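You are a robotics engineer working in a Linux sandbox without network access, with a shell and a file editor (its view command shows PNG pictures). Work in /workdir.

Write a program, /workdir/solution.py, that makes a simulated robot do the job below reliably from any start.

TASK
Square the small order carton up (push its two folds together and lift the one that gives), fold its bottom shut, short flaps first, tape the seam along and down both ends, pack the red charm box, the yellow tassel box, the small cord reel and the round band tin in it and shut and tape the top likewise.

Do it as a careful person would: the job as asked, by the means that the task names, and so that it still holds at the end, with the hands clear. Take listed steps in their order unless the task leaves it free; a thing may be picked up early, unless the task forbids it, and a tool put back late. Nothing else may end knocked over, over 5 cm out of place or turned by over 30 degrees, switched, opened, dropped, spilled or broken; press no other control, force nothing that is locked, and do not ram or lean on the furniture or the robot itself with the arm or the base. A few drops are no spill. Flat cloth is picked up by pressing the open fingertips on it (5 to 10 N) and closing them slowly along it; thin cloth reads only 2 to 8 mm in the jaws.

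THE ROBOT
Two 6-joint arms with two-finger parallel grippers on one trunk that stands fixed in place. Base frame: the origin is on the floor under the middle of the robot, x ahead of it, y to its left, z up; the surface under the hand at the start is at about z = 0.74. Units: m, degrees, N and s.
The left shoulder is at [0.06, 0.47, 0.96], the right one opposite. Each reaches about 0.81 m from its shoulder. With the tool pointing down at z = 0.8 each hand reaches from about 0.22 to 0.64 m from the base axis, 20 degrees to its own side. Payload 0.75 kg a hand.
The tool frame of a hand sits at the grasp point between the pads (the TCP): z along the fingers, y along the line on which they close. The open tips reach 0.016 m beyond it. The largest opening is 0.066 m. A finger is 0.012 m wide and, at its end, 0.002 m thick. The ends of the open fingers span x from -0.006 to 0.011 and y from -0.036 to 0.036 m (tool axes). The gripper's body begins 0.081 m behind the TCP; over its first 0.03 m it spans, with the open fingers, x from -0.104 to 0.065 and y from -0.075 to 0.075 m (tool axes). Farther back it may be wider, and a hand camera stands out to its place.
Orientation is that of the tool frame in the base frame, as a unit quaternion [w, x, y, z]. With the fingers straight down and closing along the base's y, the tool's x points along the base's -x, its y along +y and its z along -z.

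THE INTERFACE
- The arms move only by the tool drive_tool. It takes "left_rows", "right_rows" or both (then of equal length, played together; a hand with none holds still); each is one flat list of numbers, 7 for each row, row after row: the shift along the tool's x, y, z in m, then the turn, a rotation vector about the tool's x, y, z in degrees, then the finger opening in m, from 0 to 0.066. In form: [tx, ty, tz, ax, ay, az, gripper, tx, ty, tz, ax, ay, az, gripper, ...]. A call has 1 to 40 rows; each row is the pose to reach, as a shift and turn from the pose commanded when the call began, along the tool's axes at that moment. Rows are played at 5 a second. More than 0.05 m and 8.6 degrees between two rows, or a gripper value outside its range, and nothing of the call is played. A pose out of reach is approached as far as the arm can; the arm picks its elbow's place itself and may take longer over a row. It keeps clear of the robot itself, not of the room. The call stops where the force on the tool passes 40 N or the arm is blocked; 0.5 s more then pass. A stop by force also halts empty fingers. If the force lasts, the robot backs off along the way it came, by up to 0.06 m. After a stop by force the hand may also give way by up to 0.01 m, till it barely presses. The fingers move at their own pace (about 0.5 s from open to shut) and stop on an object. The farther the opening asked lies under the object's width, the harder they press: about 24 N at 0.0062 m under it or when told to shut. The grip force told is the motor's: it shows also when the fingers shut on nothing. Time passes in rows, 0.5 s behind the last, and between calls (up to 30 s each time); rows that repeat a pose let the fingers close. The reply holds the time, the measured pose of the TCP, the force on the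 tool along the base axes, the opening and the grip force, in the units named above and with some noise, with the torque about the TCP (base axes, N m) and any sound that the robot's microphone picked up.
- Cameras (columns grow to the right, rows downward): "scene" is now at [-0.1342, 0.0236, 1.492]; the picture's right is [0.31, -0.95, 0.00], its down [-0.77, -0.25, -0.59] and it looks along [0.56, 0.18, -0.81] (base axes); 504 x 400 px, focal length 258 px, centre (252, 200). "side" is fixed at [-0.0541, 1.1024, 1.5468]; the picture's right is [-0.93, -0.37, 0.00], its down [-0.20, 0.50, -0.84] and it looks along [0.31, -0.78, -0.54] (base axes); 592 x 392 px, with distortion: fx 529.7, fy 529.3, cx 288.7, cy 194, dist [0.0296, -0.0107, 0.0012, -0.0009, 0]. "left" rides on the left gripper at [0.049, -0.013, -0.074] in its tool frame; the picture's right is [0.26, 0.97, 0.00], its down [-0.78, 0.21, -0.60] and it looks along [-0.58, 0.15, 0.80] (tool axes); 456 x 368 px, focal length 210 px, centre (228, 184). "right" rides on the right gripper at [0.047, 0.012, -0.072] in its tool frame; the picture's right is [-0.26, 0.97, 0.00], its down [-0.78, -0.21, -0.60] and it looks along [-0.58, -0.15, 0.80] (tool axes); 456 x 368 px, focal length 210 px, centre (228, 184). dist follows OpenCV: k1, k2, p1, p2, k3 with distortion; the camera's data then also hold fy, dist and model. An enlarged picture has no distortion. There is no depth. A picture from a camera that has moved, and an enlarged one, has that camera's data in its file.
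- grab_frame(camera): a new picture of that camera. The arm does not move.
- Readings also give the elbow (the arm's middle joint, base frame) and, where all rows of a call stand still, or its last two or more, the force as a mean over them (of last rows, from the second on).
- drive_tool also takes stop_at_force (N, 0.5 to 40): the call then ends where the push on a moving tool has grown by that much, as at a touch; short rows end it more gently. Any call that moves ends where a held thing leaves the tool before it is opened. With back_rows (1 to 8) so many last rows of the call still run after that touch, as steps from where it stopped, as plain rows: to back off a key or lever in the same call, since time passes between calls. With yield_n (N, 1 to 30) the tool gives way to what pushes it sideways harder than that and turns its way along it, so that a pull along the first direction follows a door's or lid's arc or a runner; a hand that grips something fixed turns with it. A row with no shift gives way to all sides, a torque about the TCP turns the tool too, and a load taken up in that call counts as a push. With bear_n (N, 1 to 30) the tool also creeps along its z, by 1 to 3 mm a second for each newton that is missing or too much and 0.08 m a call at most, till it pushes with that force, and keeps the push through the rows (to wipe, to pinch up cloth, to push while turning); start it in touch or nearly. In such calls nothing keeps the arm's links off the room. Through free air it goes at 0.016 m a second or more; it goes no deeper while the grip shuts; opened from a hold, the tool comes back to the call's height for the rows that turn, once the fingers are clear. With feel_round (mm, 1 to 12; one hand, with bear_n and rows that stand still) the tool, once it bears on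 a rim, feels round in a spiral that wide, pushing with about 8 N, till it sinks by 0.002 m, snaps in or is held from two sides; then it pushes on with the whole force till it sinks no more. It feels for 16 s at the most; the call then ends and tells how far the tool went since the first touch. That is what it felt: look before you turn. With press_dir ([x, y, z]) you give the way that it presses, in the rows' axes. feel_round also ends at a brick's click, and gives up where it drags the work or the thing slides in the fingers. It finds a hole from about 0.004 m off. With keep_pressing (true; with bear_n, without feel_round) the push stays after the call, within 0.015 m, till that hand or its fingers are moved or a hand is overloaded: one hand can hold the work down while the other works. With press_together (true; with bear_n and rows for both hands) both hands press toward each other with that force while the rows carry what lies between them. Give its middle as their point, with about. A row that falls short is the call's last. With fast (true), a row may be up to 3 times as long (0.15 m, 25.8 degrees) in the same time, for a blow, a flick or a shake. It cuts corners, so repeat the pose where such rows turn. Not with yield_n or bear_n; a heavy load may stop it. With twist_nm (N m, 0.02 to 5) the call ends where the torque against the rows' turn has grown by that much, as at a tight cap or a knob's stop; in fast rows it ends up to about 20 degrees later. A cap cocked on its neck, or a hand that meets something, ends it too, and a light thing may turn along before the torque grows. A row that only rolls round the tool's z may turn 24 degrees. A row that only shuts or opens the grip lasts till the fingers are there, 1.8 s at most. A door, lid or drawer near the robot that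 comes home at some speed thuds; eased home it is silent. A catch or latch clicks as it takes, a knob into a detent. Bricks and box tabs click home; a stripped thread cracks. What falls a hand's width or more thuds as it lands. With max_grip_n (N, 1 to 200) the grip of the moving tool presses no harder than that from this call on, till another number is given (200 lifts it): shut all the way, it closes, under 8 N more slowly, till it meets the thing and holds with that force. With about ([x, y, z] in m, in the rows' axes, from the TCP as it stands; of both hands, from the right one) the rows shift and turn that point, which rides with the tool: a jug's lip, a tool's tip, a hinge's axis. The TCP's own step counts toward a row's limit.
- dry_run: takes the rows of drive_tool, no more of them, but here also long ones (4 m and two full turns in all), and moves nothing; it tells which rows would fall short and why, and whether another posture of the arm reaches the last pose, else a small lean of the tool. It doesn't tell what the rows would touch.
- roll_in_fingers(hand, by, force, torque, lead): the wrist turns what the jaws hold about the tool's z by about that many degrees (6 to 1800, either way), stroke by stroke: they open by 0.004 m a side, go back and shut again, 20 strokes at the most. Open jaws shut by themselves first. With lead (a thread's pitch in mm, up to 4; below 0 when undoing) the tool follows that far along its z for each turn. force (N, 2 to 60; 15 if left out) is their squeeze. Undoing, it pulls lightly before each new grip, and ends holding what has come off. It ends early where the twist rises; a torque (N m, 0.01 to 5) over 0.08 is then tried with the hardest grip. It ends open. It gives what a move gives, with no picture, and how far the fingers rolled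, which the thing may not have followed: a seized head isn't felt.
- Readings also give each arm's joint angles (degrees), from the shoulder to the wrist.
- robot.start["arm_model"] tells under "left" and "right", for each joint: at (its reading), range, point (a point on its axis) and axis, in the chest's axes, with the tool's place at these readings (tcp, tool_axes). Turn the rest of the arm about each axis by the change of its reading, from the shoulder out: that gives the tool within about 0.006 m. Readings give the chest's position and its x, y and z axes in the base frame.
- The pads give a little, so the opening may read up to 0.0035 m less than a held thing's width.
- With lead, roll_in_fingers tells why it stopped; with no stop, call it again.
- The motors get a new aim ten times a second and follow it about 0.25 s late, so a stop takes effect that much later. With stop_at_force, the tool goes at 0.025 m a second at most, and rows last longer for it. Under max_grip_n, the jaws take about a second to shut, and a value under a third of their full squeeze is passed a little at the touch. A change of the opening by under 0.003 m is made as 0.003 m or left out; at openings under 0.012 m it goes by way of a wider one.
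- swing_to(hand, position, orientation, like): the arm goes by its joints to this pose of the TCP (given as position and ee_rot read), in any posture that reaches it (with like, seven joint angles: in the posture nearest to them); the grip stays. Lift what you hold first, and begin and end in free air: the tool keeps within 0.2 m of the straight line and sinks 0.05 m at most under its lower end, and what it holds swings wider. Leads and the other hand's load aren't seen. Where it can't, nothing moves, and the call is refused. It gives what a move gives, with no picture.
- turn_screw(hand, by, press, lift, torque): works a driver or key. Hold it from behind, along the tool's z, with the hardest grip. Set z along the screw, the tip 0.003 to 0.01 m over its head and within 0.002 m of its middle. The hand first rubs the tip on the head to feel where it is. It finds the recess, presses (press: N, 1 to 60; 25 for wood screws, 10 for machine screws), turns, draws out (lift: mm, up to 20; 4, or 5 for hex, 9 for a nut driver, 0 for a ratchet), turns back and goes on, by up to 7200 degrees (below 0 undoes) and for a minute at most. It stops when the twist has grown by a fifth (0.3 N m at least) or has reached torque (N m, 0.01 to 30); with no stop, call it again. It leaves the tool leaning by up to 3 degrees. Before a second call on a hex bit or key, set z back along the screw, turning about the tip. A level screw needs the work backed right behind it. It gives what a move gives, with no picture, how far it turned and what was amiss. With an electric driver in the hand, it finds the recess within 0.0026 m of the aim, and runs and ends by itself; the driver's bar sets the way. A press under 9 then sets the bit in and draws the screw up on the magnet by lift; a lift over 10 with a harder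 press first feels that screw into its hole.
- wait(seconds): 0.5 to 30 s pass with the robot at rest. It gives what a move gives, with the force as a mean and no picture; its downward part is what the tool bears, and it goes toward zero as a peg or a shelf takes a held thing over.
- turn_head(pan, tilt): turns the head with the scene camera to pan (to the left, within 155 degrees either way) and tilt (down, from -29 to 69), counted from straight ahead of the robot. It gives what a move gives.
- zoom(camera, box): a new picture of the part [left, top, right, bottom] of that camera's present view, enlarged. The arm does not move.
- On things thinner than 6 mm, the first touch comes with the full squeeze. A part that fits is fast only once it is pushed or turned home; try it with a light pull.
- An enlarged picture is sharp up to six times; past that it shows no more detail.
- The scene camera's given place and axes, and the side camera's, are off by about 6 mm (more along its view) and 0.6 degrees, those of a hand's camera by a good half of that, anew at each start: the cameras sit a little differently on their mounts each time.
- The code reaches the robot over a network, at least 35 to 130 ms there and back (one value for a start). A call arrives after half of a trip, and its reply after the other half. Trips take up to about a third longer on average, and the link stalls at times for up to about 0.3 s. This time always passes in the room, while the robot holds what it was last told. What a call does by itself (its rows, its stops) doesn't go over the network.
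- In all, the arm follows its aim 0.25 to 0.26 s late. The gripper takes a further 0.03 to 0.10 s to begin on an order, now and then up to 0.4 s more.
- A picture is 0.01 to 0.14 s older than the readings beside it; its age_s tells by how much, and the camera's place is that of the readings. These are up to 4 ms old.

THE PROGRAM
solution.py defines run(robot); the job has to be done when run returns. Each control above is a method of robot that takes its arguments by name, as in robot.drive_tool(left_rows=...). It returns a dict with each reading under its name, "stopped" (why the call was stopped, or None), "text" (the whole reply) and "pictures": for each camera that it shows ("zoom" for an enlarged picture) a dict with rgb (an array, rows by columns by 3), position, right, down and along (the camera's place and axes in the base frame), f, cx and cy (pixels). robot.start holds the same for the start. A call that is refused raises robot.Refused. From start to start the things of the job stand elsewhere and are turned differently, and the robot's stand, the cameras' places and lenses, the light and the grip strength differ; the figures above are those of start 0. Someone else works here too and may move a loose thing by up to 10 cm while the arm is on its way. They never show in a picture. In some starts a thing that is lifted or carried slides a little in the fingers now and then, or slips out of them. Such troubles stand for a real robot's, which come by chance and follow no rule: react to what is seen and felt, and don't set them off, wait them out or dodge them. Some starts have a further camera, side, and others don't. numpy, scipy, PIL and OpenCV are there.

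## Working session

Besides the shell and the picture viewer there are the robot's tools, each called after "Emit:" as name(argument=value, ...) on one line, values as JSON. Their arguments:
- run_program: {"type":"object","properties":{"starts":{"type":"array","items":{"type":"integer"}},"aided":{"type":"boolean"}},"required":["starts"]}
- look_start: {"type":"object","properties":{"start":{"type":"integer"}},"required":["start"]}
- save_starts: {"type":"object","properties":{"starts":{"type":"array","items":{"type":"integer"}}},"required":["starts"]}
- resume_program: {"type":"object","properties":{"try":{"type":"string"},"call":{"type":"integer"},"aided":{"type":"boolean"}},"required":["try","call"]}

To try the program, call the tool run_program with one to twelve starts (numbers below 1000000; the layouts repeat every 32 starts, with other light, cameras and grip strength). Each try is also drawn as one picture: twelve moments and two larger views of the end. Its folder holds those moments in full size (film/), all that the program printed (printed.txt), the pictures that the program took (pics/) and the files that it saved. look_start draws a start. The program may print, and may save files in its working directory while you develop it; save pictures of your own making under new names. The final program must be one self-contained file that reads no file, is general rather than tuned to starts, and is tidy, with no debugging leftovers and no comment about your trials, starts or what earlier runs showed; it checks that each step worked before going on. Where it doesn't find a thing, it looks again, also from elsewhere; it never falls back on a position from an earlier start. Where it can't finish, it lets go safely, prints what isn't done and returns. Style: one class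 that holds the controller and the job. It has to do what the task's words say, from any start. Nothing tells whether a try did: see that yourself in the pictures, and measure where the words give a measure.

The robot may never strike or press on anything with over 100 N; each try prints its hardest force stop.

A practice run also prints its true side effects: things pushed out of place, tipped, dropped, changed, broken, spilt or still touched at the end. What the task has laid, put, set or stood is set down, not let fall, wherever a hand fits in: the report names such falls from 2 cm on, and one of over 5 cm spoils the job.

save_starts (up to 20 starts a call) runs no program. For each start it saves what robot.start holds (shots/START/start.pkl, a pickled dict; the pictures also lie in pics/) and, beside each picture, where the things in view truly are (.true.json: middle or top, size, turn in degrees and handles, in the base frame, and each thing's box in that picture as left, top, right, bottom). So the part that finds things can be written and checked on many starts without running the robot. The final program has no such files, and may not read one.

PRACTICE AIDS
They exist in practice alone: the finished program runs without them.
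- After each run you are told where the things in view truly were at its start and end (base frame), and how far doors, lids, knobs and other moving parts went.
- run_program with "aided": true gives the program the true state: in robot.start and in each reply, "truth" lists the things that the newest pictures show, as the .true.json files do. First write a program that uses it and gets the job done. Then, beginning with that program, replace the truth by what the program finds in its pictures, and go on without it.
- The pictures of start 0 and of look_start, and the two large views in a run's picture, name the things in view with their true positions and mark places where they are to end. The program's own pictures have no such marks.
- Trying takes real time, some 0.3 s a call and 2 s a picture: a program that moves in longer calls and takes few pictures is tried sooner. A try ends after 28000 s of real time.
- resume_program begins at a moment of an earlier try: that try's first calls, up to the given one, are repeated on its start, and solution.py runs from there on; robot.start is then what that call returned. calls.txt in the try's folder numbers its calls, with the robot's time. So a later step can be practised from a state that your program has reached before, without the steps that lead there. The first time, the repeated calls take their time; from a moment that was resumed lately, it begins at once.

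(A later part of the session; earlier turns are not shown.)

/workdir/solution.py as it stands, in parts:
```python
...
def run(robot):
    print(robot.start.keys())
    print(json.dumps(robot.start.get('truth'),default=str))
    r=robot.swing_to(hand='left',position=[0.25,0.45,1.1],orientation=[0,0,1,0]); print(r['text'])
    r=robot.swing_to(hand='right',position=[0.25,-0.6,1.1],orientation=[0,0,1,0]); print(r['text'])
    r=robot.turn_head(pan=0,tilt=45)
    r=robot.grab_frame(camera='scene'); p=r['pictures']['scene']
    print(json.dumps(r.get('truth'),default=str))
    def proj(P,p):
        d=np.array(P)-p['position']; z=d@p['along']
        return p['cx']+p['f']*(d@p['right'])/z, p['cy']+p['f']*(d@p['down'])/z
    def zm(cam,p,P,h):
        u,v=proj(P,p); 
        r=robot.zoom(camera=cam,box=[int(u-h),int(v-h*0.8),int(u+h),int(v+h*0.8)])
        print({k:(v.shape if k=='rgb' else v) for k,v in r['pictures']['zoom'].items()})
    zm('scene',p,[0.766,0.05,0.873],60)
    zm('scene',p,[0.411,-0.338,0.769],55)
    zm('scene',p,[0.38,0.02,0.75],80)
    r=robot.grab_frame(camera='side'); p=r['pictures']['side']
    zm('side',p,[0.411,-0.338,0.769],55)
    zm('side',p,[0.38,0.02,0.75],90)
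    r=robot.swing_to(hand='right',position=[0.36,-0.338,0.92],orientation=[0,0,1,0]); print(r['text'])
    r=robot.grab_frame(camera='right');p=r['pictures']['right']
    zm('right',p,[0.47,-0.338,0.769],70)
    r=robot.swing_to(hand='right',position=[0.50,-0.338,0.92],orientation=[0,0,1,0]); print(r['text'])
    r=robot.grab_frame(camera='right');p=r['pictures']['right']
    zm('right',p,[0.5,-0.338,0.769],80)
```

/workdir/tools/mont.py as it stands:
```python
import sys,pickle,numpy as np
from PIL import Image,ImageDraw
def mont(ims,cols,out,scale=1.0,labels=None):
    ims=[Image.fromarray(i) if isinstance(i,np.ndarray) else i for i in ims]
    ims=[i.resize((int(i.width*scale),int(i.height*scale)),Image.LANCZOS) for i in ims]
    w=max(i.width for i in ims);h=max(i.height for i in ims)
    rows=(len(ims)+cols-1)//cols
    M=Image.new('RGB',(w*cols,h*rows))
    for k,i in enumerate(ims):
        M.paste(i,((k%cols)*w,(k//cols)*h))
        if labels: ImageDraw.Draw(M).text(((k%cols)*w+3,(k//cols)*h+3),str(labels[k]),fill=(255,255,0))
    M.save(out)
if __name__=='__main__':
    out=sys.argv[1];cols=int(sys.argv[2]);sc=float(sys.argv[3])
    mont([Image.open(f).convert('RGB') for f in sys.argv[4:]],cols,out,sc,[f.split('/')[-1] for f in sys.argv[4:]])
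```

View /workdir/view/a.png

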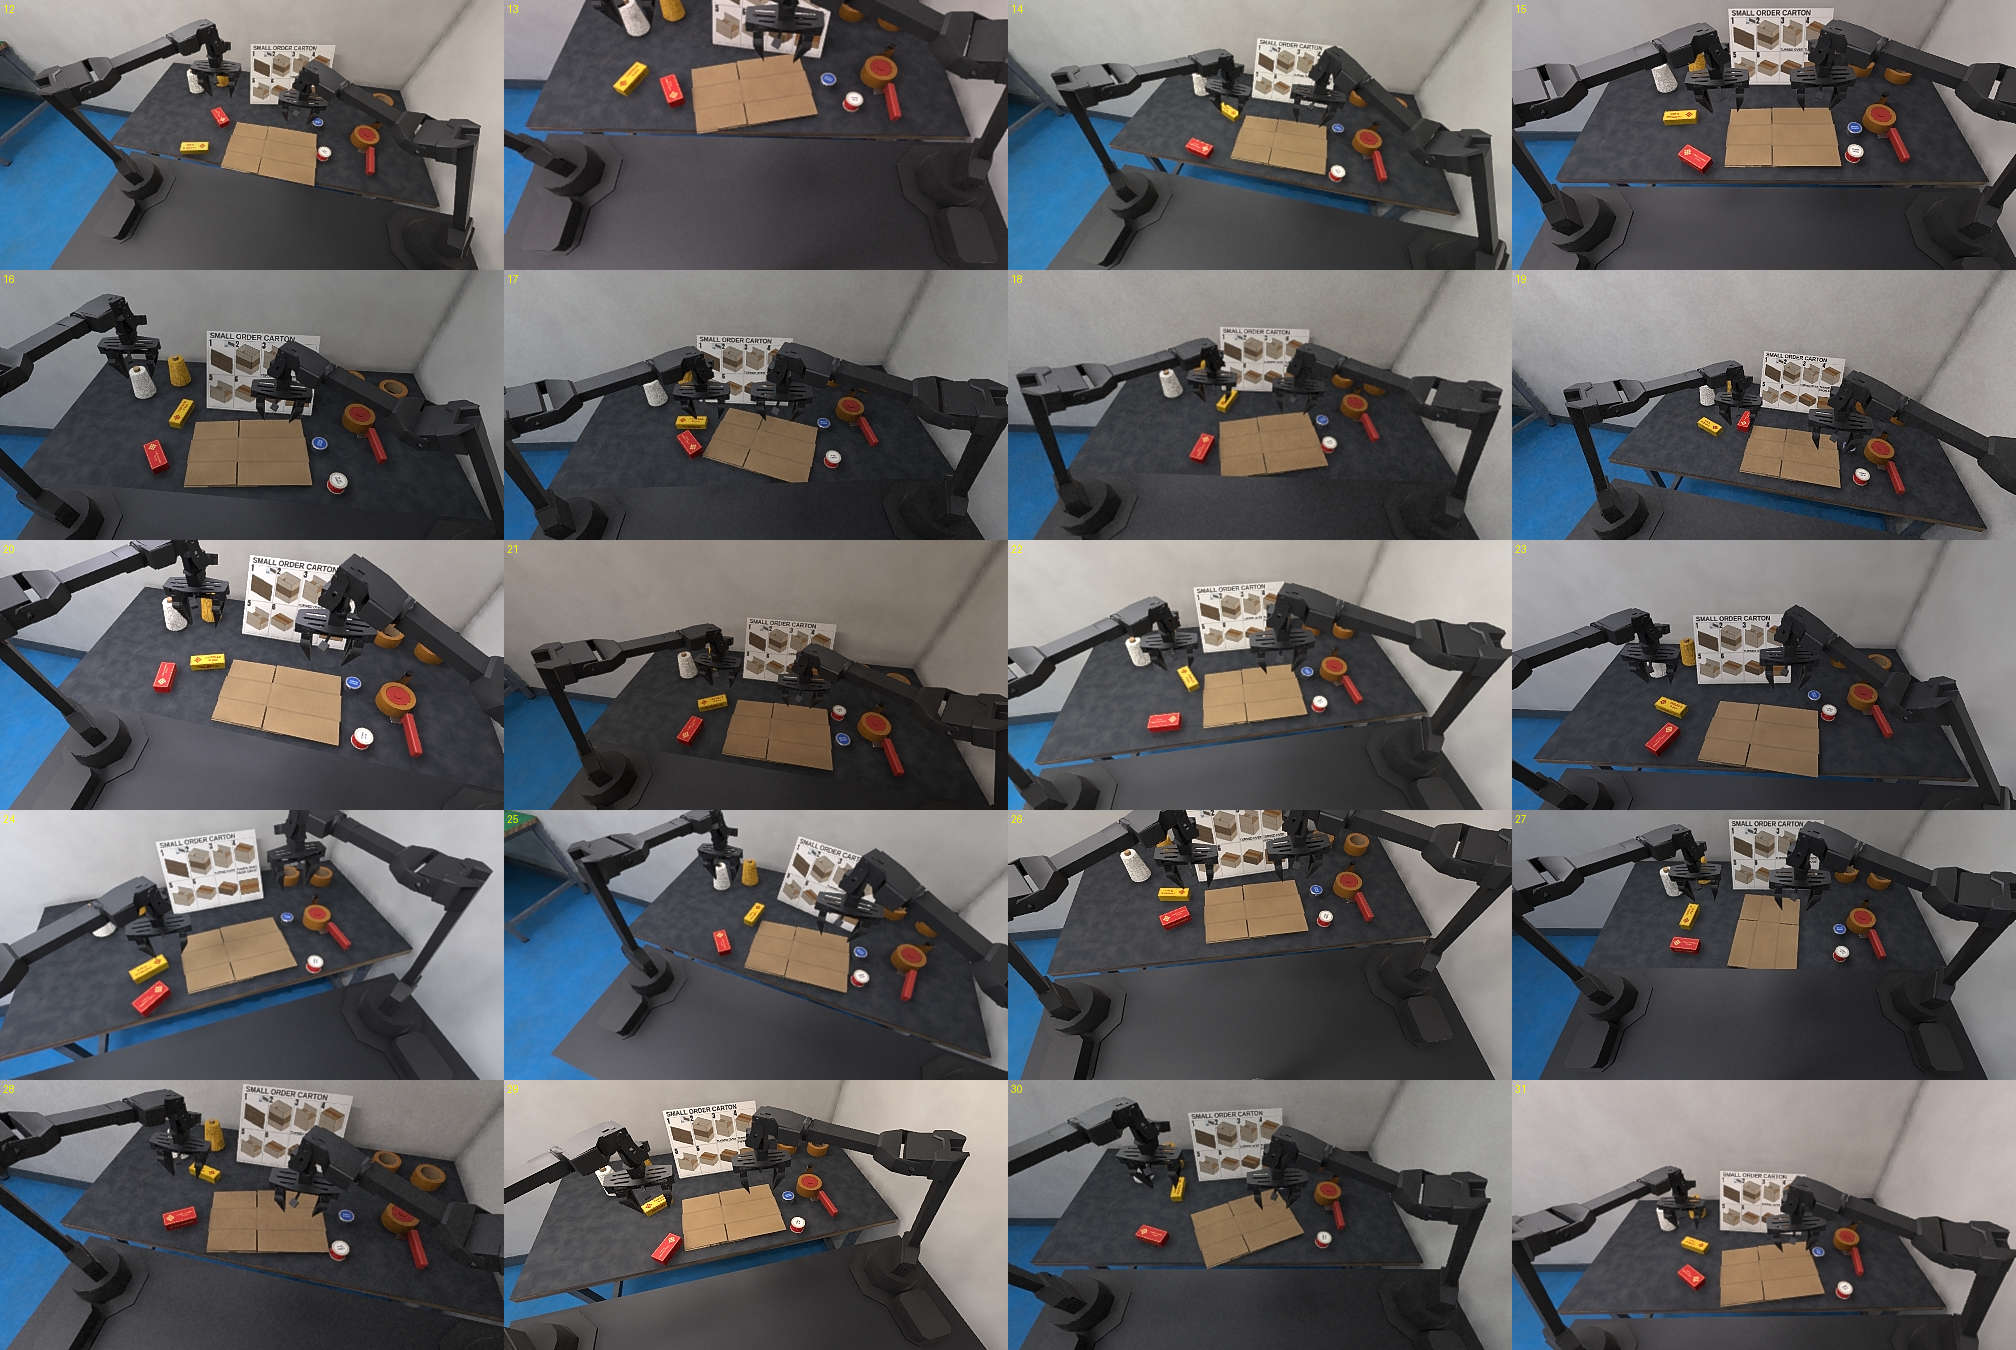

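```bash
cd /workdir; mkdir -p dev
cat > dev/base.py <<'E'
import numpy as np, json, time, os, pickle
from scipy.spatial.transform import Rotation as Rot
import cv2

HANDS = ('left', 'right')
SIDE = {'left': 1.0, 'right': -1.0}
TABLE = 0.74
OPEN = 0.066
X, Y, Z = np.eye(3)


def vec(*a):
    return np.array(a, float)


def unit(v):
    v = np.asarray(v, float)
    return v / np.linalg.norm(v)


def turn(axis, deg):
    return Rot.from_rotvec(unit(axis) * np.radians(deg)).as_matrix()


def rotvec(R):
    return np.degrees(Rot.from_matrix(R).as_rotvec())


def frame(z, y):
    """Tool orientation with the fingers along z, closing as nearly along y as possible."""
    z = unit(z)
    y = unit(np.asarray(y, float) - z * (z @ y))
    return np.column_stack([np.cross(y, z), y, z])


DOWN = frame(-Z, Y)


def ik(hand, p, R):
    """Joint angles (degrees) of the elbow-up posture, None when out of reach."""
    w = p - 0.2 * R[:, 2] - vec(0.06, 0.47 * SIDE[hand], 0.96)
    az = np.degrees(np.arctan2(w[1], w[0]))
    r = np.hypot(w[0], w[1]); d = np.hypot(r, w[2]); a, b = 0.3058, 0.3
    if d >= a + b or d < 0.05:
        return None
    e = np.degrees(np.arccos((d * d - a * a - b * b) / (2 * a * b)))
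    up = np.degrees(np.arctan2(r, w[2]) - np.arccos((a * a + d * d - b * b) / (2 * a * d)))
    F = turn(Z, az) @ turn(Y, up + e)
    M = F.T @ R
    q5 = np.degrees(np.arccos(np.clip(M[2, 2], -1, 1)))
    q4 = np.degrees(np.arctan2(M[1, 2], M[0, 2]))
    if abs(q4) > 90:
        q4, q5 = q4 - 180 * np.sign(q4), -q5
    N = (turn(Z, q4) @ turn(Y, q5)).T @ M
    return vec(az, up - 11.3, e + 11.3, q4, q5, np.degrees(np.arctan2(N[1, 0], N[0, 0])))


class Base:
    def __init__(self, robot):
        self.robot = robot
        self.now = robot.start
        self.calls = 0
        self.cmd = {h: self.pose(h) for h in HANDS}
        self.gap = {h: min(OPEN, max(0.0, self.now[h + '_finger_gap'])) for h in HANDS}

    def call(self, name, **kw):
        r = getattr(self.robot, name)(**kw)
        self.calls += 1
        if 'left_position' in r:
            self.now = r
        return r

    def pose(self, hand):
        w, x, y, z = self.now[hand + '_ee_rot']
        return np.array(self.now[hand + '_position'], float), Rot.from_quat([x, y, z, w]).as_matrix()

    def force(self, hand):
        return np.array(self.now[hand + '_force'], float)

    def play(self, tracks, **kw):
        """Plays rows given as absolute (position, orientation, opening); returns why it stopped."""
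        n = max(len(t) for t in tracks.values())
        for i in range(0, n, 40):
            args, last = dict(kw), {}
            for h, t in tracks.items():
                p0, R0 = self.cmd[h]
                rows = []
                for k in range(i, min(i + 40, n)):
                    p, R, g = last[h] = t[min(k, len(t) - 1)]
                    rows += [*(R0.T @ (p - p0)), *rotvec(R0.T @ R), min(OPEN, max(0.0, g))]
                args[h + '_rows'] = [round(float(v), 5) for v in rows]
            r = self.call('drive_tool', **args)
            for h, (p, R, g) in last.items():
                self.cmd[h], self.gap[h] = (p, R), g
                if r['stopped']:
                    self.cmd[h] = self.pose(h)
            if r['stopped']:
                return r['stopped']
        return None

    def go(self, step=0.035, deg=7.0, hold=0, left=None, right=None, **kw):
        """Moves through waypoints (position, orientation[, opening]); None keeps a part as it is."""
        ways = {h: ([w] if isinstance(w, tuple) else list(w)) for h, w in (('left', left), ('right', right)) if w is not None}
        at = {h: (*self.cmd[h], self.gap[h]) for h in ways}
        tracks = {h: [] for h in ways}
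        for k in range(max(len(w) for w in ways.values())):
            to = {}
            for h, w in ways.items():
                w = (*w[min(k, len(w) - 1)], None)[:3]
                to[h] = tuple(b if a is None else a for a, b in zip(w, at[h]))
            n = max(max(np.linalg.norm(to[h][0] - at[h][0]) / step,
                        np.linalg.norm(rotvec(at[h][1].T @ to[h][1])) / deg) for h in ways)
            n = max(1, int(np.ceil(n - 1e-6)))
            for h in ways:
                rv = np.radians(rotvec(at[h][1].T @ to[h][1]))
                for s in np.arange(1, n + 1) / n:
                    tracks[h].append((at[h][0] + s * (to[h][0] - at[h][0]),
                                      at[h][1] @ Rot.from_rotvec(s * rv).as_matrix(), to[h][2]))
            at = to
        for h in ways:
            tracks[h] += [tracks[h][-1]] * hold
        return self.play(tracks, **kw)

    def settle(self, targets, tol=0.0015, tries=3):
        """Corrects the commands till the measured poses meet the targets."""
        for _ in range(tries):
            moves = {}
            for h, (p, R) in targets.items():
                q, S = self.pose(h)
                if np.linalg.norm(p - q) > tol or np.linalg.norm(rotvec(R @ S.T)) > 1.0:
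                    moves[h] = (self.cmd[h][0] + p - q, R @ S.T @ self.cmd[h][1])
            if not moves:
                return
            self.go(**moves)

    def grab(self, cam):
        r = self.call('grab_frame', camera=cam)
        self.note(r)
        return r['pictures'][cam]

    def zoom(self, cam, box):
        r = self.call('zoom', camera=cam, box=[int(round(v)) for v in box])
        self.note(r)
        return r['pictures']['zoom']

    def note(self, r):
        pass


def project(pic, P):
    d = np.asarray(P, float) - pic['position']
    z = d @ pic['along']
    return np.stack([pic['cx'] + pic['f'] * (d @ pic['right']) / z, pic['cy'] + pic['f'] * (d @ pic['down']) / z], -1)
E
cat > dev/devtools.py <<'E'

class Dev(Base):
    def __init__(self, robot):
        super().__init__(robot)
        self.T = {}
        self.views = dict(robot.start.get('pictures') or {})
        self.note(robot.start)
        self.t0 = time.time()

    def note(self, r):
        self.seen = {t['name'].replace('small order carton ', ''): t for t in r.get('truth') or []}
        self.T.update(self.seen)

    def st(self, tag, hands=HANDS):
        s = f'[{self.calls}|{self.now["t"]:.0f}s] {tag}:'
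        for h in hands:
            p, R = self.pose(h)
            s += f' {h[0].upper()} {np.round(p,3).tolist()} e{np.round((p-self.cmd[h][0])*1000).astype(int).tolist()} r{np.round(rotvec(R@self.cmd[h][1].T)).astype(int).tolist()} F{np.round(self.force(h)).astype(int).tolist()} g{self.now[h+"_finger_gap"]*1000:.1f}'
        if self.now.get('stopped'): s += ' STOP ' + str(self.now['stopped'])
        for l in self.now['text'].split('\n'):
            if 'sound' in l.lower() or 'heard' in l.lower(): s += ' ' + l
        print(s)

    def angles(self):
        print('    ', {n.replace('bottom flap','B').replace('top flap','T').replace(' wall','W'): t['now'] for n, t in sorted(self.seen.items()) if 'now' in t},
              [(n, t.get('centre', t.get('top')), t.get('yaw'), t.get('tilt')) for n, t in self.seen.items() if n in ('small order carton', 'inside', 'red tape gun')])

    def peek(self, cam, P, half):
        if cam not in self.views: self.views[cam] = self.grab(cam)
        p = self.views[cam]
        u, v = project(p, P)
        h = half * p['f'] / ((np.asarray(P) - p['position']) @ p['along'])
        H, W = p['rgb'].shape[:2]
        k = H / W
        h = min(h, W / 2)
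        u = np.clip(u, h, W - h); v = np.clip(v, h * k, H - h * k)
        return self.zoom(cam, [u - h, v - h * k, u + h, v + h * k])

    def save(self, name):
        pickle.dump({k: v for k, v in self.__dict__.items() if k not in ('robot', 'now')}, open(f'/tmp/state_{name}.pkl', 'wb'))
        print('saved', name, 'at call', self.calls)

    def load(self, name):
        self.__dict__.update(pickle.load(open(f'/tmp/state_{name}.pkl', 'rb')))
E
cat > dev/e1.py <<'E'

def run(robot):
    print(os.getcwd(), os.listdir('.'), os.path.exists('/workdir/dev'))
    j = Dev(robot)
    r = j.call('dry_run', left_rows=[0,0,0.5,0,0,0,0.06]); print(r['text'])
    x0 = 0.382
    RL = turn(X, -25) @ frame(-Z, unit(vec(1,0,0))) 
    RR = turn(X, 25) @ frame(-Z, unit(vec(-1,0,0)))
    print(RL, RR, ik('left', vec(x0,.27,.76), RL), ik('right', vec(x0,-.17,.76), RR))
    g = 0.05
    j.go(left=(vec(x0,.275,.86), RL, g), right=(vec(x0,-.175,.86), RR, g)); j.st('above')
    print(j.now['text'])
    j.settle({'left':(vec(x0,.275,.79), RL), 'right':(vec(x0,-.175,.79), RR)}); j.st('low')
    j.peek('scene', [x0,0.05,0.78], 0.33); j.angles()
    for h in HANDS:
        p,R = j.cmd[h]
        j.go(step=0.004, stop_at_force=4, **{h:(p-Z*0.05,R)}); j.st('touch '+h)
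        print(j.now['text'].split('\n')[0:3])
    j.grab('left'); j.grab('right')
    j.save('a')
    print(time.time()-j.t0)
E
cat > mk.sh <<'E'
#!/bin/bash
cd /workdir; cat dev/base.py dev/devtools.py "$@" > solution.py; python3 -m py_compile solution.py
E
chmod +x mk.sh; ./mk.sh dev/e1.py
```

```text
(no output)
```

Emit:
run_program(starts=[1], aided=true)

```text
start 1: the program ran to its end; ended at 11 s after 10 calls; force stops 1, the hardest at 47 N; side effects: none; picture: runs/004_start1/film.png
truly, at the start (base frame, m): small order carton middle [0.382, 0.135, 0.742], turned -90.0 degrees; red charm box middle [0.344, 0.331, 0.758], turned 79.0 degrees; small order carton inside top [0.337, 0.135, 0.828], turned -90.0 degrees; yellow tassel box middle [0.461, 0.319, 0.756], turned 41.0 degrees; small cord reel middle [0.291, -0.211, 0.759], turned 142.0 degrees; round band tin middle [0.402, -0.225, 0.755], turned -90.0 degrees; small order carton back wall middle [0.382, -0.035, 0.752], turned to 178.0 degrees (shut 90.0, open 0.0); small order carton back bottom flap middle [0.288, -0.035, 0.752], turned to 0.0 degrees (shut 90.0, open 0.0); small order carton back top flap middle [0.476, -0.035, 0.752], turned to 0.0 degrees (shut 90.0, open 0.0); small order carton front bottom flap middle [0.288, 0.135, 0.742], turned to 0.0 degrees (shut 90.0, open 0.0); small order carton left wall middle [0.382, 0.17, 0.749], turned to 2.0 degrees (shut 90.0, open 0.0); small order carton left bottom flap middle [0.292, 0.17, 0.749], turned to 0.0 degrees (shut 90.0, open 0.0); small order carton front top flap middle [0.476, 0.135, 0.742], turned to 0.0 degrees (shut 90.0, open 0.0); small order carton left top flap middle [0.472, 0.17,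 0.749], turned to 0.0 degrees (shut 90.0, open 0.0); red tape gun middle [0.411, -0.338, 0.769], turned 5.0 degrees; carton leaflet middle [0.766, 0.05, 0.873], turned -90.0 degrees
truly, at the end (base frame, m): small order carton middle [0.382, 0.135, 0.742], turned -90.0 degrees; red charm box middle [0.344, 0.327, 0.764], turned 82.0 degrees; small order carton inside top [0.337, 0.135, 0.828], turned -90.0 degrees; yellow tassel box middle [0.461, 0.319, 0.756], turned 41.0 degrees; small cord reel middle [0.291, -0.211, 0.759], turned 142.0 degrees; round band tin middle [0.402, -0.225, 0.755], turned -90.0 degrees; small order carton right wall middle [0.382, -0.07, 0.745], turned to 2.0 degrees (shut 90.0, open 0.0); small order carton left wall middle [0.382, 0.17, 0.749], turned to 2.0 degrees (shut 90.0, open 0.0); small order carton right bottom flap middle [0.292, -0.07, 0.745], turned to -0.0 degrees (shut 90.0, open 0.0); small order carton back wall middle [0.382, -0.035, 0.752], turned to 178.0 degrees (shut 90.0, open 0.0); small order carton right top flap middle [0.472, -0.07, 0.745], turned to -0.0 degrees (shut 90.0, open 0.0); small order carton left top flap middle [0.472, 0.17, 0.749], turned to 0.0 degrees (shut 90.0, open 0.0); small order carton left bottom flap middle [0.292, 0.17, 0.749], turned to 0.0 degrees (shut 90.0, open 0.0); small order carton back bottom flap middle [0.288, -0.035, 0.752], turned to 0.0 degrees (shut 90.0, open 0.0); small order carton back top flap middle [0.476, -0.035, 0.752], turned to 0.0 degrees (shut 90.0, open 0.0); red tape gun middle [0.411, -0.338, 0.769], turned 5.0 degrees
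truly, parts that move: small order carton back wall turns from 90 (shut) to 0 (open) degrees: 178 at the start, 178 to 178 on the way, 178 at the end; small order carton back bottom flap turns from 90 (shut) to 0 (open) degrees: 0 at the start, 0 to 0 on the way, 0 at the end; small order carton back top flap turns from 90 (shut) to 0 (open) degrees: 0 at the start, 0 to 0 on the way, 0 at the end; small order carton front bottom flap turns from 90 (shut) to 0 (open) degrees: 0 at the start, 0 to 0 on the way, 0 at the end; small order carton left wall turns from 90 (shut) to 0 (open) degrees: 2 at the start, 2 to 2 on the way, 2 at the end; small order carton left bottom flap turns from 90 (shut) to 0 (open) degrees: 0 at the start, 0 to 0 on the way, 0 at the end; small order carton front top flap turns from 90 (shut) to 0 (open) degrees: 0 at the start, 0 to 0 on the way, 0 at the end; small order carton left top flap turns from 90 (shut) to 0 (open) degrees: 0 at the start, 0 to 0 on the way, 0 at the end
7676122  45.23133164  29.65148212
 -94.78083048]
[2|4s] above: L [0.384, 0.273, 0.865] e[2, -2, 5] r[0, -1, 0] F[0, 1, 2] g50.0 R [0.385, -0.173, 0.865] e[3, 2, 5] r[1, 0, 0] F[1, 1, 0] g50.0
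t: 3.5
left_position: [0.3844, 0.2728, 0.865]
left_ee_rot: [0.156, 0.692, 0.689, -0.15]
left_force: [0.1, 0.9, 1.5]
left_moment: [0.01, 0.05, -0.05]
left_finger_gap: 0.05
left_gripper_force: 0.0
left_joint angles: [19.3, 11.0, 0.0, 120.0, 33.9, 45.2, -94.5]
left_elbow: [0.169, 0.432, 1.243]
right_position: [0.3848, -0.1729, 0.8651]
right_ee_rot: [0.161, -0.689, 0.689, 0.155]
right_force: [1.1, 0.7, 0.5]
right_moment: [0.0, -0.09, 0.02]
right_finger_gap: 0.05
right_gripper_force: 0.1
right_joint angles: [33.0, 17.7, 0.0, 109.9, 32.5, 42.1, -79.5]
right_elbow: [0.1839, -0.3891, 1.228]
left joints allow a turn about the tool's z of: [80.0, -270.0]
right joints allow a turn about the tool's z of: [250.0, -90.0]
chest position: [-0.0002, -0.0002, 0.9601]
chest axes: [[1.0, 0.0, 0.0], [0.0, 1.0, 0.0], [0.0, 0.0, 1.0]]
head pan, tilt: [-1.9, 45.7]
[5|7s] low: L [0.386, 0.272, 0.798] e[0, 0, 0] r[0, 0, 0] F[0, 2, 11] g50.4 R [0.383, -0.175, 0.79] e[3, 2, 5] r[1, 0, 0] F[0, 0, 1] g50.0 STOP stopped in row 1 (left hand): the force on the tool passed its limit at 47 N (the readings are from after the stop); the commanded pose is now the measured one
     {'back B': 0.0, 'back T': 0.0, 'backW': 178.0, 'front B': 0.0, 'front T': 0.0, 'left B': 0.0, 'left T': 0.0, 'leftW': 2.0} [('small order carton', [0.382, 0.135, 0.742], -90.0, 0), ('inside', [0.337, 0.135, 0.828], -90.0, None), ('red tape gun', [0.411, -0.338, 0.769], 5.0, 0)]
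[7|8s] touch left: L [0.388, 0.27, 0.798] e[0, 0, 0] r[0, 0, 0] F[-1, 0, 7] g50.4 R [0.383, -0.175, 0.79] e[3, 2, 5] r[1, 0, 0] F[-1, 0, 0] g50.0 STOP stopped in row 4 (left hand): the force on the tool changed by as much as was asked; the commanded pose now lies on the row's line, as far along as the tool got
['t: 8.4', 'left_position: [0.3876, 0.2695, 0.7981]', 'left_ee_rot: [0.167, 0.678, 0.698, -0.157]']
[8|11s] touch right: L [0.389, 0.271, 0.798] e[1, 1, 0] r[0, 0, 0] F[0, 2, 5] g50.2 R [0.383, -0.175, 0.761] e[0, 0, 0] r[0, 0, 0] F[-1, 0, 5] g50.2 STOP stopped in row 11 (right hand): the force on the tool changed by as much as was asked; the commanded pose now lies on the row's line, as far along as the tool got
['t: 11.2', 'left_position: [0.3889, 0.2706, 0.7985]', 'left_ee_rot: [0.17, 0.677, 0.699, -0.156]']
saved a at call 10
16.128872394561768
```

```bash
cd /workdir; R=runs/004_start1; head -c 1500 $R/printed.txt; ls $R/pics; python3 tools/mont.py view/a.png 2 1.4 $R/pics/0{07_zoom,10_left,11_right}.png $R/film/11*.png
```

```text
/workdir/runs/004_start1 ['.link', 'solution.py', 'printed.txt', 'pics'] True
every row is in reach
[[ 0.          1.          0.        ]
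 [ 0.90630779  0.         -0.42261826]
 [-0.42261826  0.         -0.90630779]] [[ 0.         -1.          0.        ]
 [-0.90630779  0.          0.42261826]
 [-0.42261826  0.         -0.90630779]] [-19.72896055  27.07015    122.43063269 -49.72655108  31.42612711
 113.61526399] [ 33.78969421  31.93861632 111.67676122  45.23133164  29.65148212
 -94.78083048]
[2|4s] above: L [0.384, 0.273, 0.865] e[2, -2, 5] r[0, -1, 0] F[0, 1, 2] g50.0 R [0.385, -0.173, 0.865] e[3, 2, 5] r[1, 0, 0] F[1, 1, 0] g50.0
t: 3.5
left_position: [0.3844, 0.2728, 0.865]
left_ee_rot: [0.156, 0.692, 0.689, -0.15]
left_force: [0.1, 0.9, 1.5]
left_moment: [0.01, 0.05, -0.05]
left_finger_gap: 0.05
left_gripper_force: 0.0
left_joint angles: [19.3, 11.0, 0.0, 120.0, 33.9, 45.2, -94.5]
left_elbow: [0.169, 0.432, 1.243]
right_position: [0.3848, -0.1729, 0.8651]
right_ee_rot: [0.161, -0.689, 0.689, 0.155]
right_force: [1.1, 0.7, 0.5]
right_moment: [0.0, -0.09, 0.02]
right_finger_gap: 0.05
right_gripper_force: 0.1
right_joint angles: [33.0, 17.7, 0.0, 109.9, 32.5, 42.1, -79.5]
right_elbow: [0.1839, -0.3891, 1.228]
left joints allow a turn about the tool's z of: [80.0, -270.0]
right joints allow a turn about the tool's z of: [250.0, -90.0]
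chest position: [-0.0002, -0.0002, 0.9601]
chest axes: [[1.0, 0.0, 0.0], [0.0, 1.0, 0.0], [0.0, 0.0, 1.0]]
head pan, tilt: [-1.9, 45.7]
[5|7s]000_left.json
000_left.png
000_right.json
000_right.png
000_scene.json
000_scene.png
000_side.json
000_side.png
007_zoom.json
007_zoom.png
011_left.json
011_left.png
012_right.json
012_right.pngTraceback (most recent call last):
  File "/workdir/tools/mont.py", line 15, in <module>
    mont([Image.open(f).convert('RGB') for f in sys.argv[4:]],cols,out,sc,[f.split('/')[-1] for f in sys.argv[4:]])
          ~~~~~~~~~~^^^
    fp = builtins.open(filename, "rb")
FileNotFoundError: [Errno 2] No such file or directory: 'runs/004_start1/pics/010_left.png'
```

```bash
cd /workdir; R=runs/004_start1; python3 tools/mont.py view/a.png 2 1.4 $R/pics/0{07_zoom,11_left,12_right}.png $R/film/11*.png; python3 - <<'E'
exec(open('dev/base.py').read())
def q2R(q): return Rot.from_quat([*q[1:],q[0]]).as_matrix()
print(ik('left',vec(0.3844, 0.2728, 0.865),q2R([0.156, 0.692, 0.689, -0.15])).round(1))
print(ik('right',vec(0.3848, -0.1729, 0.8651),q2R([0.161, -0.689, 0.689, 0.155])).round(1))
print(ik('right',vec(0.2867, -0.0256, 1.0446),q2R([-0.003, -0.003, 1.0, -0.008])).round(1))
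E
```

```text
[-19.2  10.9 120.1 -34.   45.2  94.5]
[ 33.   17.5 110.   32.6  42.1 -79.5]
[ 6.300e+01  3.170e+01  4.660e+01 -1.000e-01  1.027e+02  6.260e+01]
```

View /workdir/view/a.png

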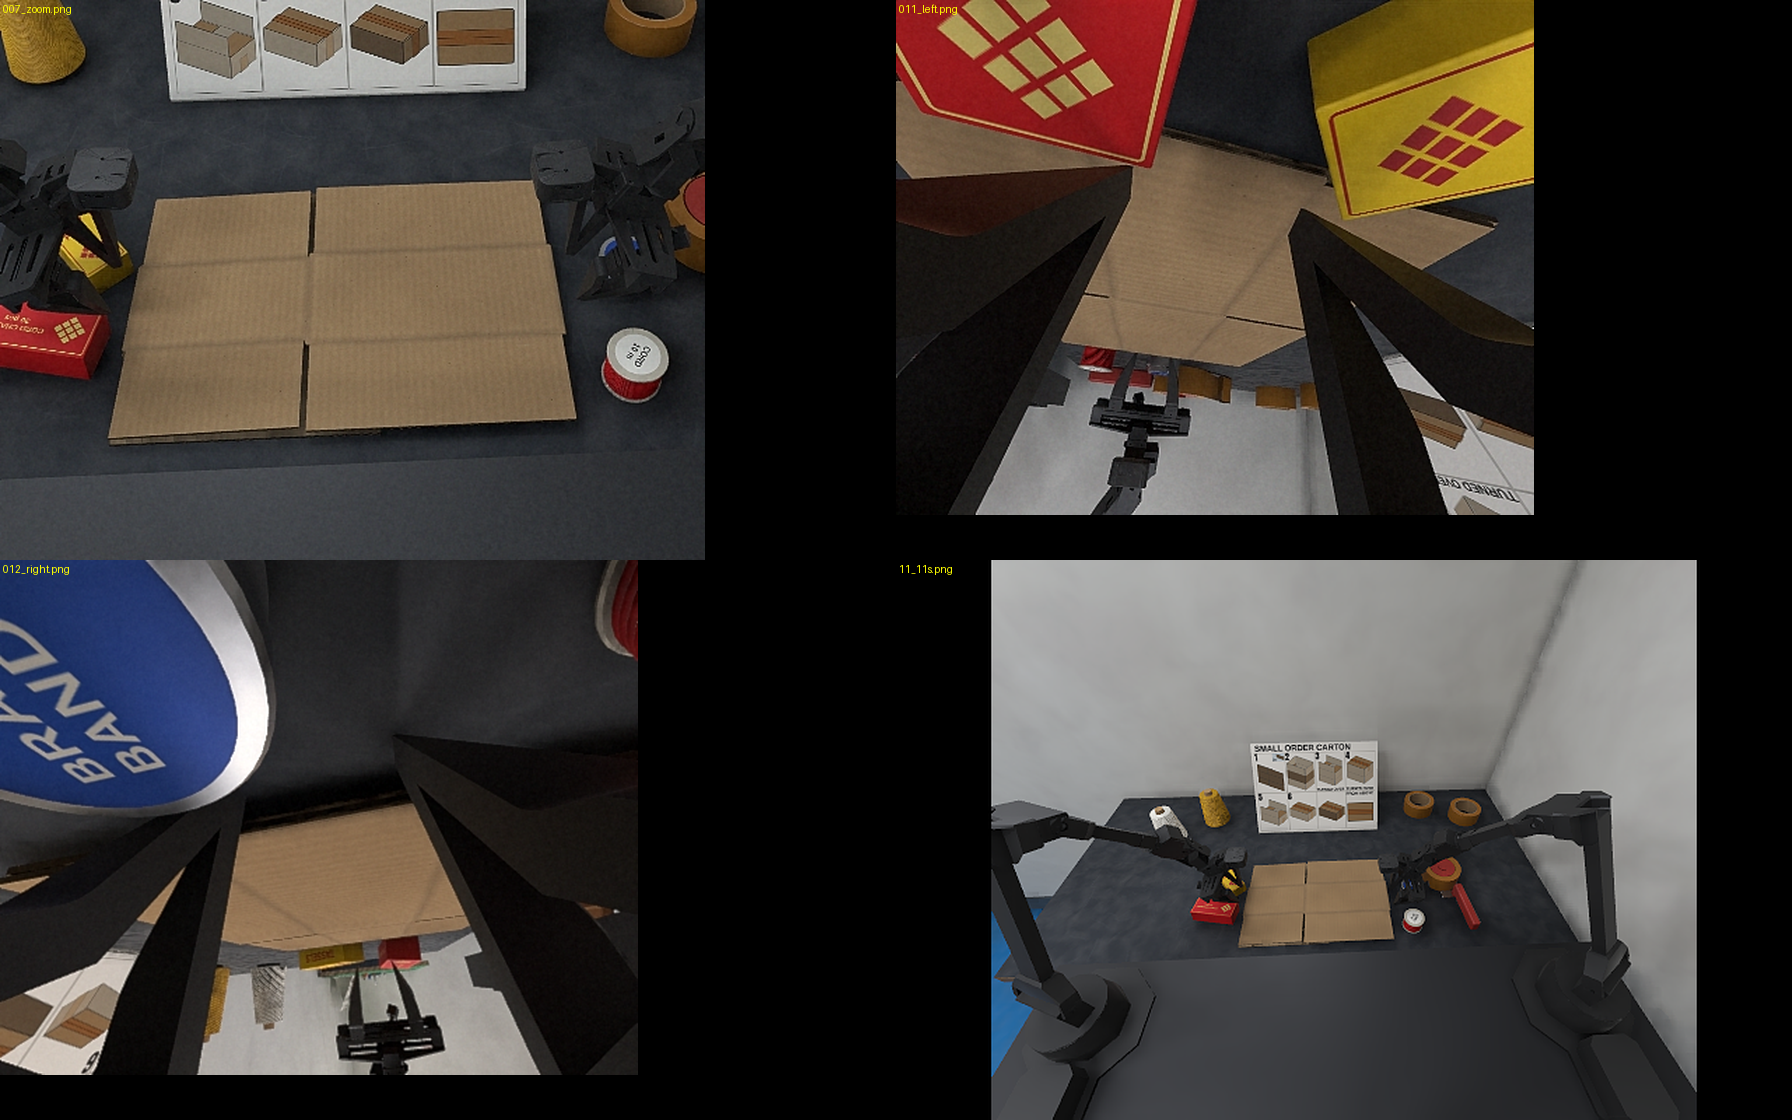

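```bash
cd /workdir; cat > dev/e1.py <<'E'

def tipped(tip, R):
    return tip - 0.016 * R[:, 2]

def run(robot):
    j = Dev(robot)
    x0 = 0.432
    RL = lambda t: turn(X, -t) @ frame(-Z, X)
    RR = lambda t: turn(X, t) @ frame(-Z, -X)
    g = 0.05
    L = lambda y, z, t: (tipped(vec(x0, y, z), RL(t)), RL(t), g)
    Rr = lambda y, z, t: (tipped(vec(x0, y, z), RR(t)), RR(t), g)
    j.go(left=L(.272,.84,30), right=Rr(-.172,.84,25)); j.st('above')
    j.go(left=L(.272,.77,30), right=Rr(-.172,.77,25)); j.st('low')
    zt = {}
    for h in HANDS:
        p,R = j.cmd[h]
        j.go(step=0.004, stop_at_force=4, **{h:(p-Z*0.05,R)}); j.st('touch '+h)
        zt[h] = j.pose(h)[0][2] + 0.016*R[2,2]
    print(zt)
    zl, zr = zt['left']+0.000, zt['right']+0.000
    j.go(step=0.005, left=L(.257,zl,30), right=Rr(-.157,zr,25)); j.st('in')
    j.peek('side', [x0,0.05,0.82], 0.33); j.angles()
    j.go(step=0.003, left=L(.255,zl,30), right=Rr(-.152,zr+.004,25)); j.st('in2')
    j.go(step=0.003, left=L(.255,zl,30), right=Rr(-.147,zr+.012,25)); j.st('in3')
    j.peek('side', [x0,0.05,0.82], 0.33); j.angles()
    def arc(th, r, t): return Rr(0.015 - r*np.cos(np.radians(th)) , zr + r*np.sin(np.radians(th)), t)
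    j.go(step=0.01, right=[arc(10,.158,30), arc(20,.152,40), arc(30,.15,50)]); j.st('30')
    j.peek('side', [x0,0.05,0.82], 0.33); j.angles()
    j.go(step=0.015, right=[arc(40,.15,55), arc(50,.15,60), arc(60,.15,65)], left=L(.255,zl,40)); j.st('60')
    j.peek('side', [x0,0.05,0.82], 0.33); j.angles()
    j.go(step=0.015, right=[arc(70,.15,70), arc(80,.15,75)], left=L(.255,zl+.01,50)); j.st('80')
    j.peek('side', [x0,0.05,0.82], 0.33); j.angles()
    j.go(step=0.015, right=[arc(90,.15,75)], left=L(.256,zl+.03,60)); j.st('90')
    j.peek('side', [x0,0.05,0.82], 0.33); j.angles()
    j.zl, j.zr = zl, zr
    j.save('a')
    j.go(step=0.015, right=[arc(70,.16,70), arc(50,.2,70)]); j.st('back')
    j.peek('side', [x0,0.05,0.82], 0.33); j.angles()
    j.call('wait', seconds=10)
    j.peek('scene', [x0,0.05,0.82], 0.33); j.angles()
    print(time.time()-j.t0)
E
./mk.sh dev/e1.py
cat > tools/last.sh <<'E'
#!/bin/bash
# montage of the pictures taken in the last run: last.sh cols scale [first last]
cd /workdir; R=runs/$(ls runs | tail -1); F=$(ls $R/pics/*.png | grep -v /000_ | sed -n "${3:-1},${4:-\$}p"); python3 tools/mont.py view/a.png $1 $2 $F; echo $R
E
chmod +x tools/last.sh
```

```text
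(no output)
```

Emit:
run_program(starts=[0], aided=true)

```text
start 0: the program ran to its end; ended at 34 s after 21 calls; force stops 0; side effects: none; picture: runs/005_start0/film.png
truly, at the start (base frame, m): small order carton middle [0.432, 0.135, 0.742], turned -90.0 degrees; red charm box middle [0.384, 0.394, 0.758], turned -149.0 degrees; small order carton inside top [0.387, 0.135, 0.828], turned -90.0 degrees; yellow tassel box middle [0.562, 0.394, 0.756], turned 148.0 degrees; small cord reel middle [0.285, -0.196, 0.759], turned 19.0 degrees; round band tin middle [0.524, -0.213, 0.755], turned 101.0 degrees; small order carton left bottom flap middle [0.342, 0.17, 0.749], turned to 0.0 degrees (shut 90.0, open 0.0); small order carton left wall middle [0.432, 0.17, 0.749], turned to 2.0 degrees (shut 90.0, open 0.0); small order carton front bottom flap middle [0.338, 0.135, 0.742], turned to 0.0 degrees (shut 90.0, open 0.0); small order carton back bottom flap middle [0.338, -0.035, 0.752], turned to 0.0 degrees (shut 90.0, open 0.0); small order carton left top flap middle [0.522, 0.17, 0.749], turned to 0.0 degrees (shut 90.0, open 0.0); small order carton back wall middle [0.432, -0.035, 0.752], turned to 178.0 degrees (shut 90.0, open 0.0); small order carton front top flap middle [0.526, 0.135, 0.742], turned to 0.0 degrees (shut 90.0, open 0.0); small order carton back top flap middle [0.526, -0.035, 0.752], turned to 0.0 degrees (shut 90.0, open 0.0)
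truly, at the end (base frame, m): small order carton middle [0.435, 0.136, 0.742], turned -89.0 degrees; red charm box middle [0.384, 0.394, 0.758], turned -149.0 degrees; small order carton inside top [0.39, 0.136, 0.828], turned -89.0 degrees; yellow tassel box middle [0.562, 0.394, 0.756], turned 148.0 degrees; small cord reel middle [0.285, -0.196, 0.759], turned 19.0 degrees; round band tin middle [0.524, -0.213, 0.755], turned 101.0 degrees; small order carton left wall middle [0.434, 0.171, 0.749], turned to 2.0 degrees (shut 90.0, open 0.0); small order carton left bottom flap middle [0.344, 0.17, 0.749], turned to 0.0 degrees (shut 90.0, open 0.0); small order carton left top flap middle [0.524, 0.173, 0.749], turned to 0.0 degrees (shut 90.0, open 0.0); small order carton front bottom flap middle [0.341, 0.135, 0.742], turned to 0.0 degrees (shut 90.0, open 0.0); small order carton front top flap middle [0.529, 0.138, 0.742], turned to 0.0 degrees (shut 90.0, open 0.0); small order carton back wall middle [0.438, -0.034, 0.752], turned to 178.0 degrees (shut 90.0, open 0.0); small order carton right bottom flap middle [0.348, -0.07, 0.745], turned to -0.1 degrees (shut 90.0, open 0.0); small order carton back bottom flap middle [0.344, -0.035, 0.751], turned to 0.3 degrees (shut 90.0, open 0.0); small order carton back top flap middle [0.532, -0.032, 0.751], turned to 0.3 degrees (shut 90.0, open 0.0); red tape gun middle [0.461, -0.338, 0.769], turned 5.0 degrees
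truly, parts that move: small order carton left bottom flap turns from 90 (shut) to 0 (open) degrees: 0 at the start, 0 to 0 on the way, 0 at the end; small order carton left wall turns from 90 (shut) to 0 (open) degrees: 2 at the start, 2 to 2 on the way, 2 at the end; small order carton front bottom flap turns from 90 (shut) to 0 (open) degrees: 0 at the start, 0 to 0 on the way, 0 at the end; small order carton back bottom flap turns from 90 (shut) to 0 (open) degrees: 0 at the start, 0 to 0.3 on the way, 0.3 at the end; small order carton left top flap turns from 90 (shut) to 0 (open) degrees: 0 at the start, 0 to 0 on the way, 0 at the end; small order carton back wall turns from 90 (shut) to 0 (open) degrees: 178 at the start, 178 to 178 on the way, 178 at the end; small order carton front top flap turns from 90 (shut) to 0 (open) degrees: 0 at the start, 0 to 0 on the way, 0 at the end; small order carton back top flap turns from 90 (shut) to 0 (open) degrees: 0 at the start, 0 to 0.3 on the way, 0.3 at the end
38, 0.769], 5.0, 0)]
[10|16s] 30: L [0.433, 0.269, 0.764] e[1, 6, 2] r[0, 0, 1] F[0, 3, 4] g50.0 R [0.437, -0.137, 0.82] e[5, -10, -10] r[-1, 0, -1] F[1, 1, -1] g50.0
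     {'back B': 0.3, 'back T': 0.3, 'backW': 178.0, 'front B': 0.0, 'front T': 0.0, 'left B': 0.0, 'left T': 0.0, 'leftW': 2.0} [('small order carton', [0.435, 0.142, 0.742], -89.0, 0), ('inside', [0.39, 0.141, 0.828], -89.0, None), ('red tape gun', [0.461, -0.338, 0.769], 5.0, 0)]
[12|18s] 60: L [0.436, 0.265, 0.764] e[4, 0, 4] r[0, -1, 0] F[0, 1, 2] g49.8 R [0.43, -0.075, 0.879] e[-3, -1, -3] r[-1, 0, 0] F[-1, -1, 1] g50.0
     {'back B': 0.3, 'back T': 0.3, 'backW': 178.0, 'front B': 0.0, 'front T': 0.0, 'left B': 0.0, 'left T': 0.0, 'leftW': 2.0} [('small order carton', [0.435, 0.136, 0.742], -89.0, 0), ('inside', [0.39, 0.136, 0.828], -89.0, None), ('red tape gun', [0.461, -0.338, 0.769], 5.0, 0)]
[14|19s] 80: L [0.435, 0.266, 0.771] e[3, -1, 3] r[0, -1, 0] F[0, 0, 1] g50.0 R [0.43, -0.029, 0.896] e[-2, -2, 0] r[-1, 0, 0] F[-2, -2, 1] g50.0
     {'back B': 0.3, 'back T': 0.3, 'backW': 178.0, 'front B': 0.0, 'front T': 0.0, 'left B': 0.0, 'left T': 0.0, 'leftW': 2.0} [('small order carton', [0.435, 0.136, 0.742], -89.0, 0), ('inside', [0.39, 0.136, 0.828], -89.0, None), ('red tape gun', [0.461, -0.338, 0.769], 5.0, 0)]
[16|21s] 90: L [0.434, 0.27, 0.789] e[2, 0, 3] r[0, -1, 0] F[1, 0, 1] g50.0 R [0.43, -0.001, 0.899] e[-2, 0, 0] r[-1, 0, 1] F[-1, -2, 0] g50.0
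     {'back B': 0.3, 'back T': 0.3, 'backW': 178.0, 'front B': 0.0, 'front T': 0.0, 'left B': 0.0, 'left T': 0.0, 'leftW': 2.0} [('small order carton', [0.435, 0.136, 0.742], -89.0, 0), ('inside', [0.39, 0.136, 0.828], -89.0, None), ('red tape gun', [0.461, -0.338, 0.769], 5.0, 0)]
saved a at call 17
[18|23s] back: L [0.434, 0.27, 0.789] e[2, 0, 3] r[0, -1, 0] F[-1, 0, 1] g50.0 R [0.432, -0.126, 0.897] e[0, 2, -7] r[-1, 0, 0] F[3, 3, -2] g50.0
     {'back B': 0.3, 'back T': 0.3, 'backW': 178.0, 'front B': 0.0, 'front T': 0.0, 'left B': 0.0, 'left T': 0.0, 'leftW': 2.0} [('small order carton', [0.435, 0.136, 0.742], -89.0, 0), ('inside', [0.39, 0.136, 0.828], -89.0, None), ('red tape gun', [0.461, -0.338, 0.769], 5.0, 0)]
     {'back B': 0.3, 'back T': 0.3, 'backW': 178.0, 'front B': 0.0, 'front T': 0.0, 'left B': 0.0, 'left T': 0.0, 'leftW': 2.0, 'right B': -0.1} [('small order carton', [0.435, 0.136, 0.742], -89.0, 0), ('inside', [0.39, 0.136, 0.828], -89.0, None), ('red tape gun', [0.461, -0.338, 0.769], 5.0, 0)]
38.89496636390686
```

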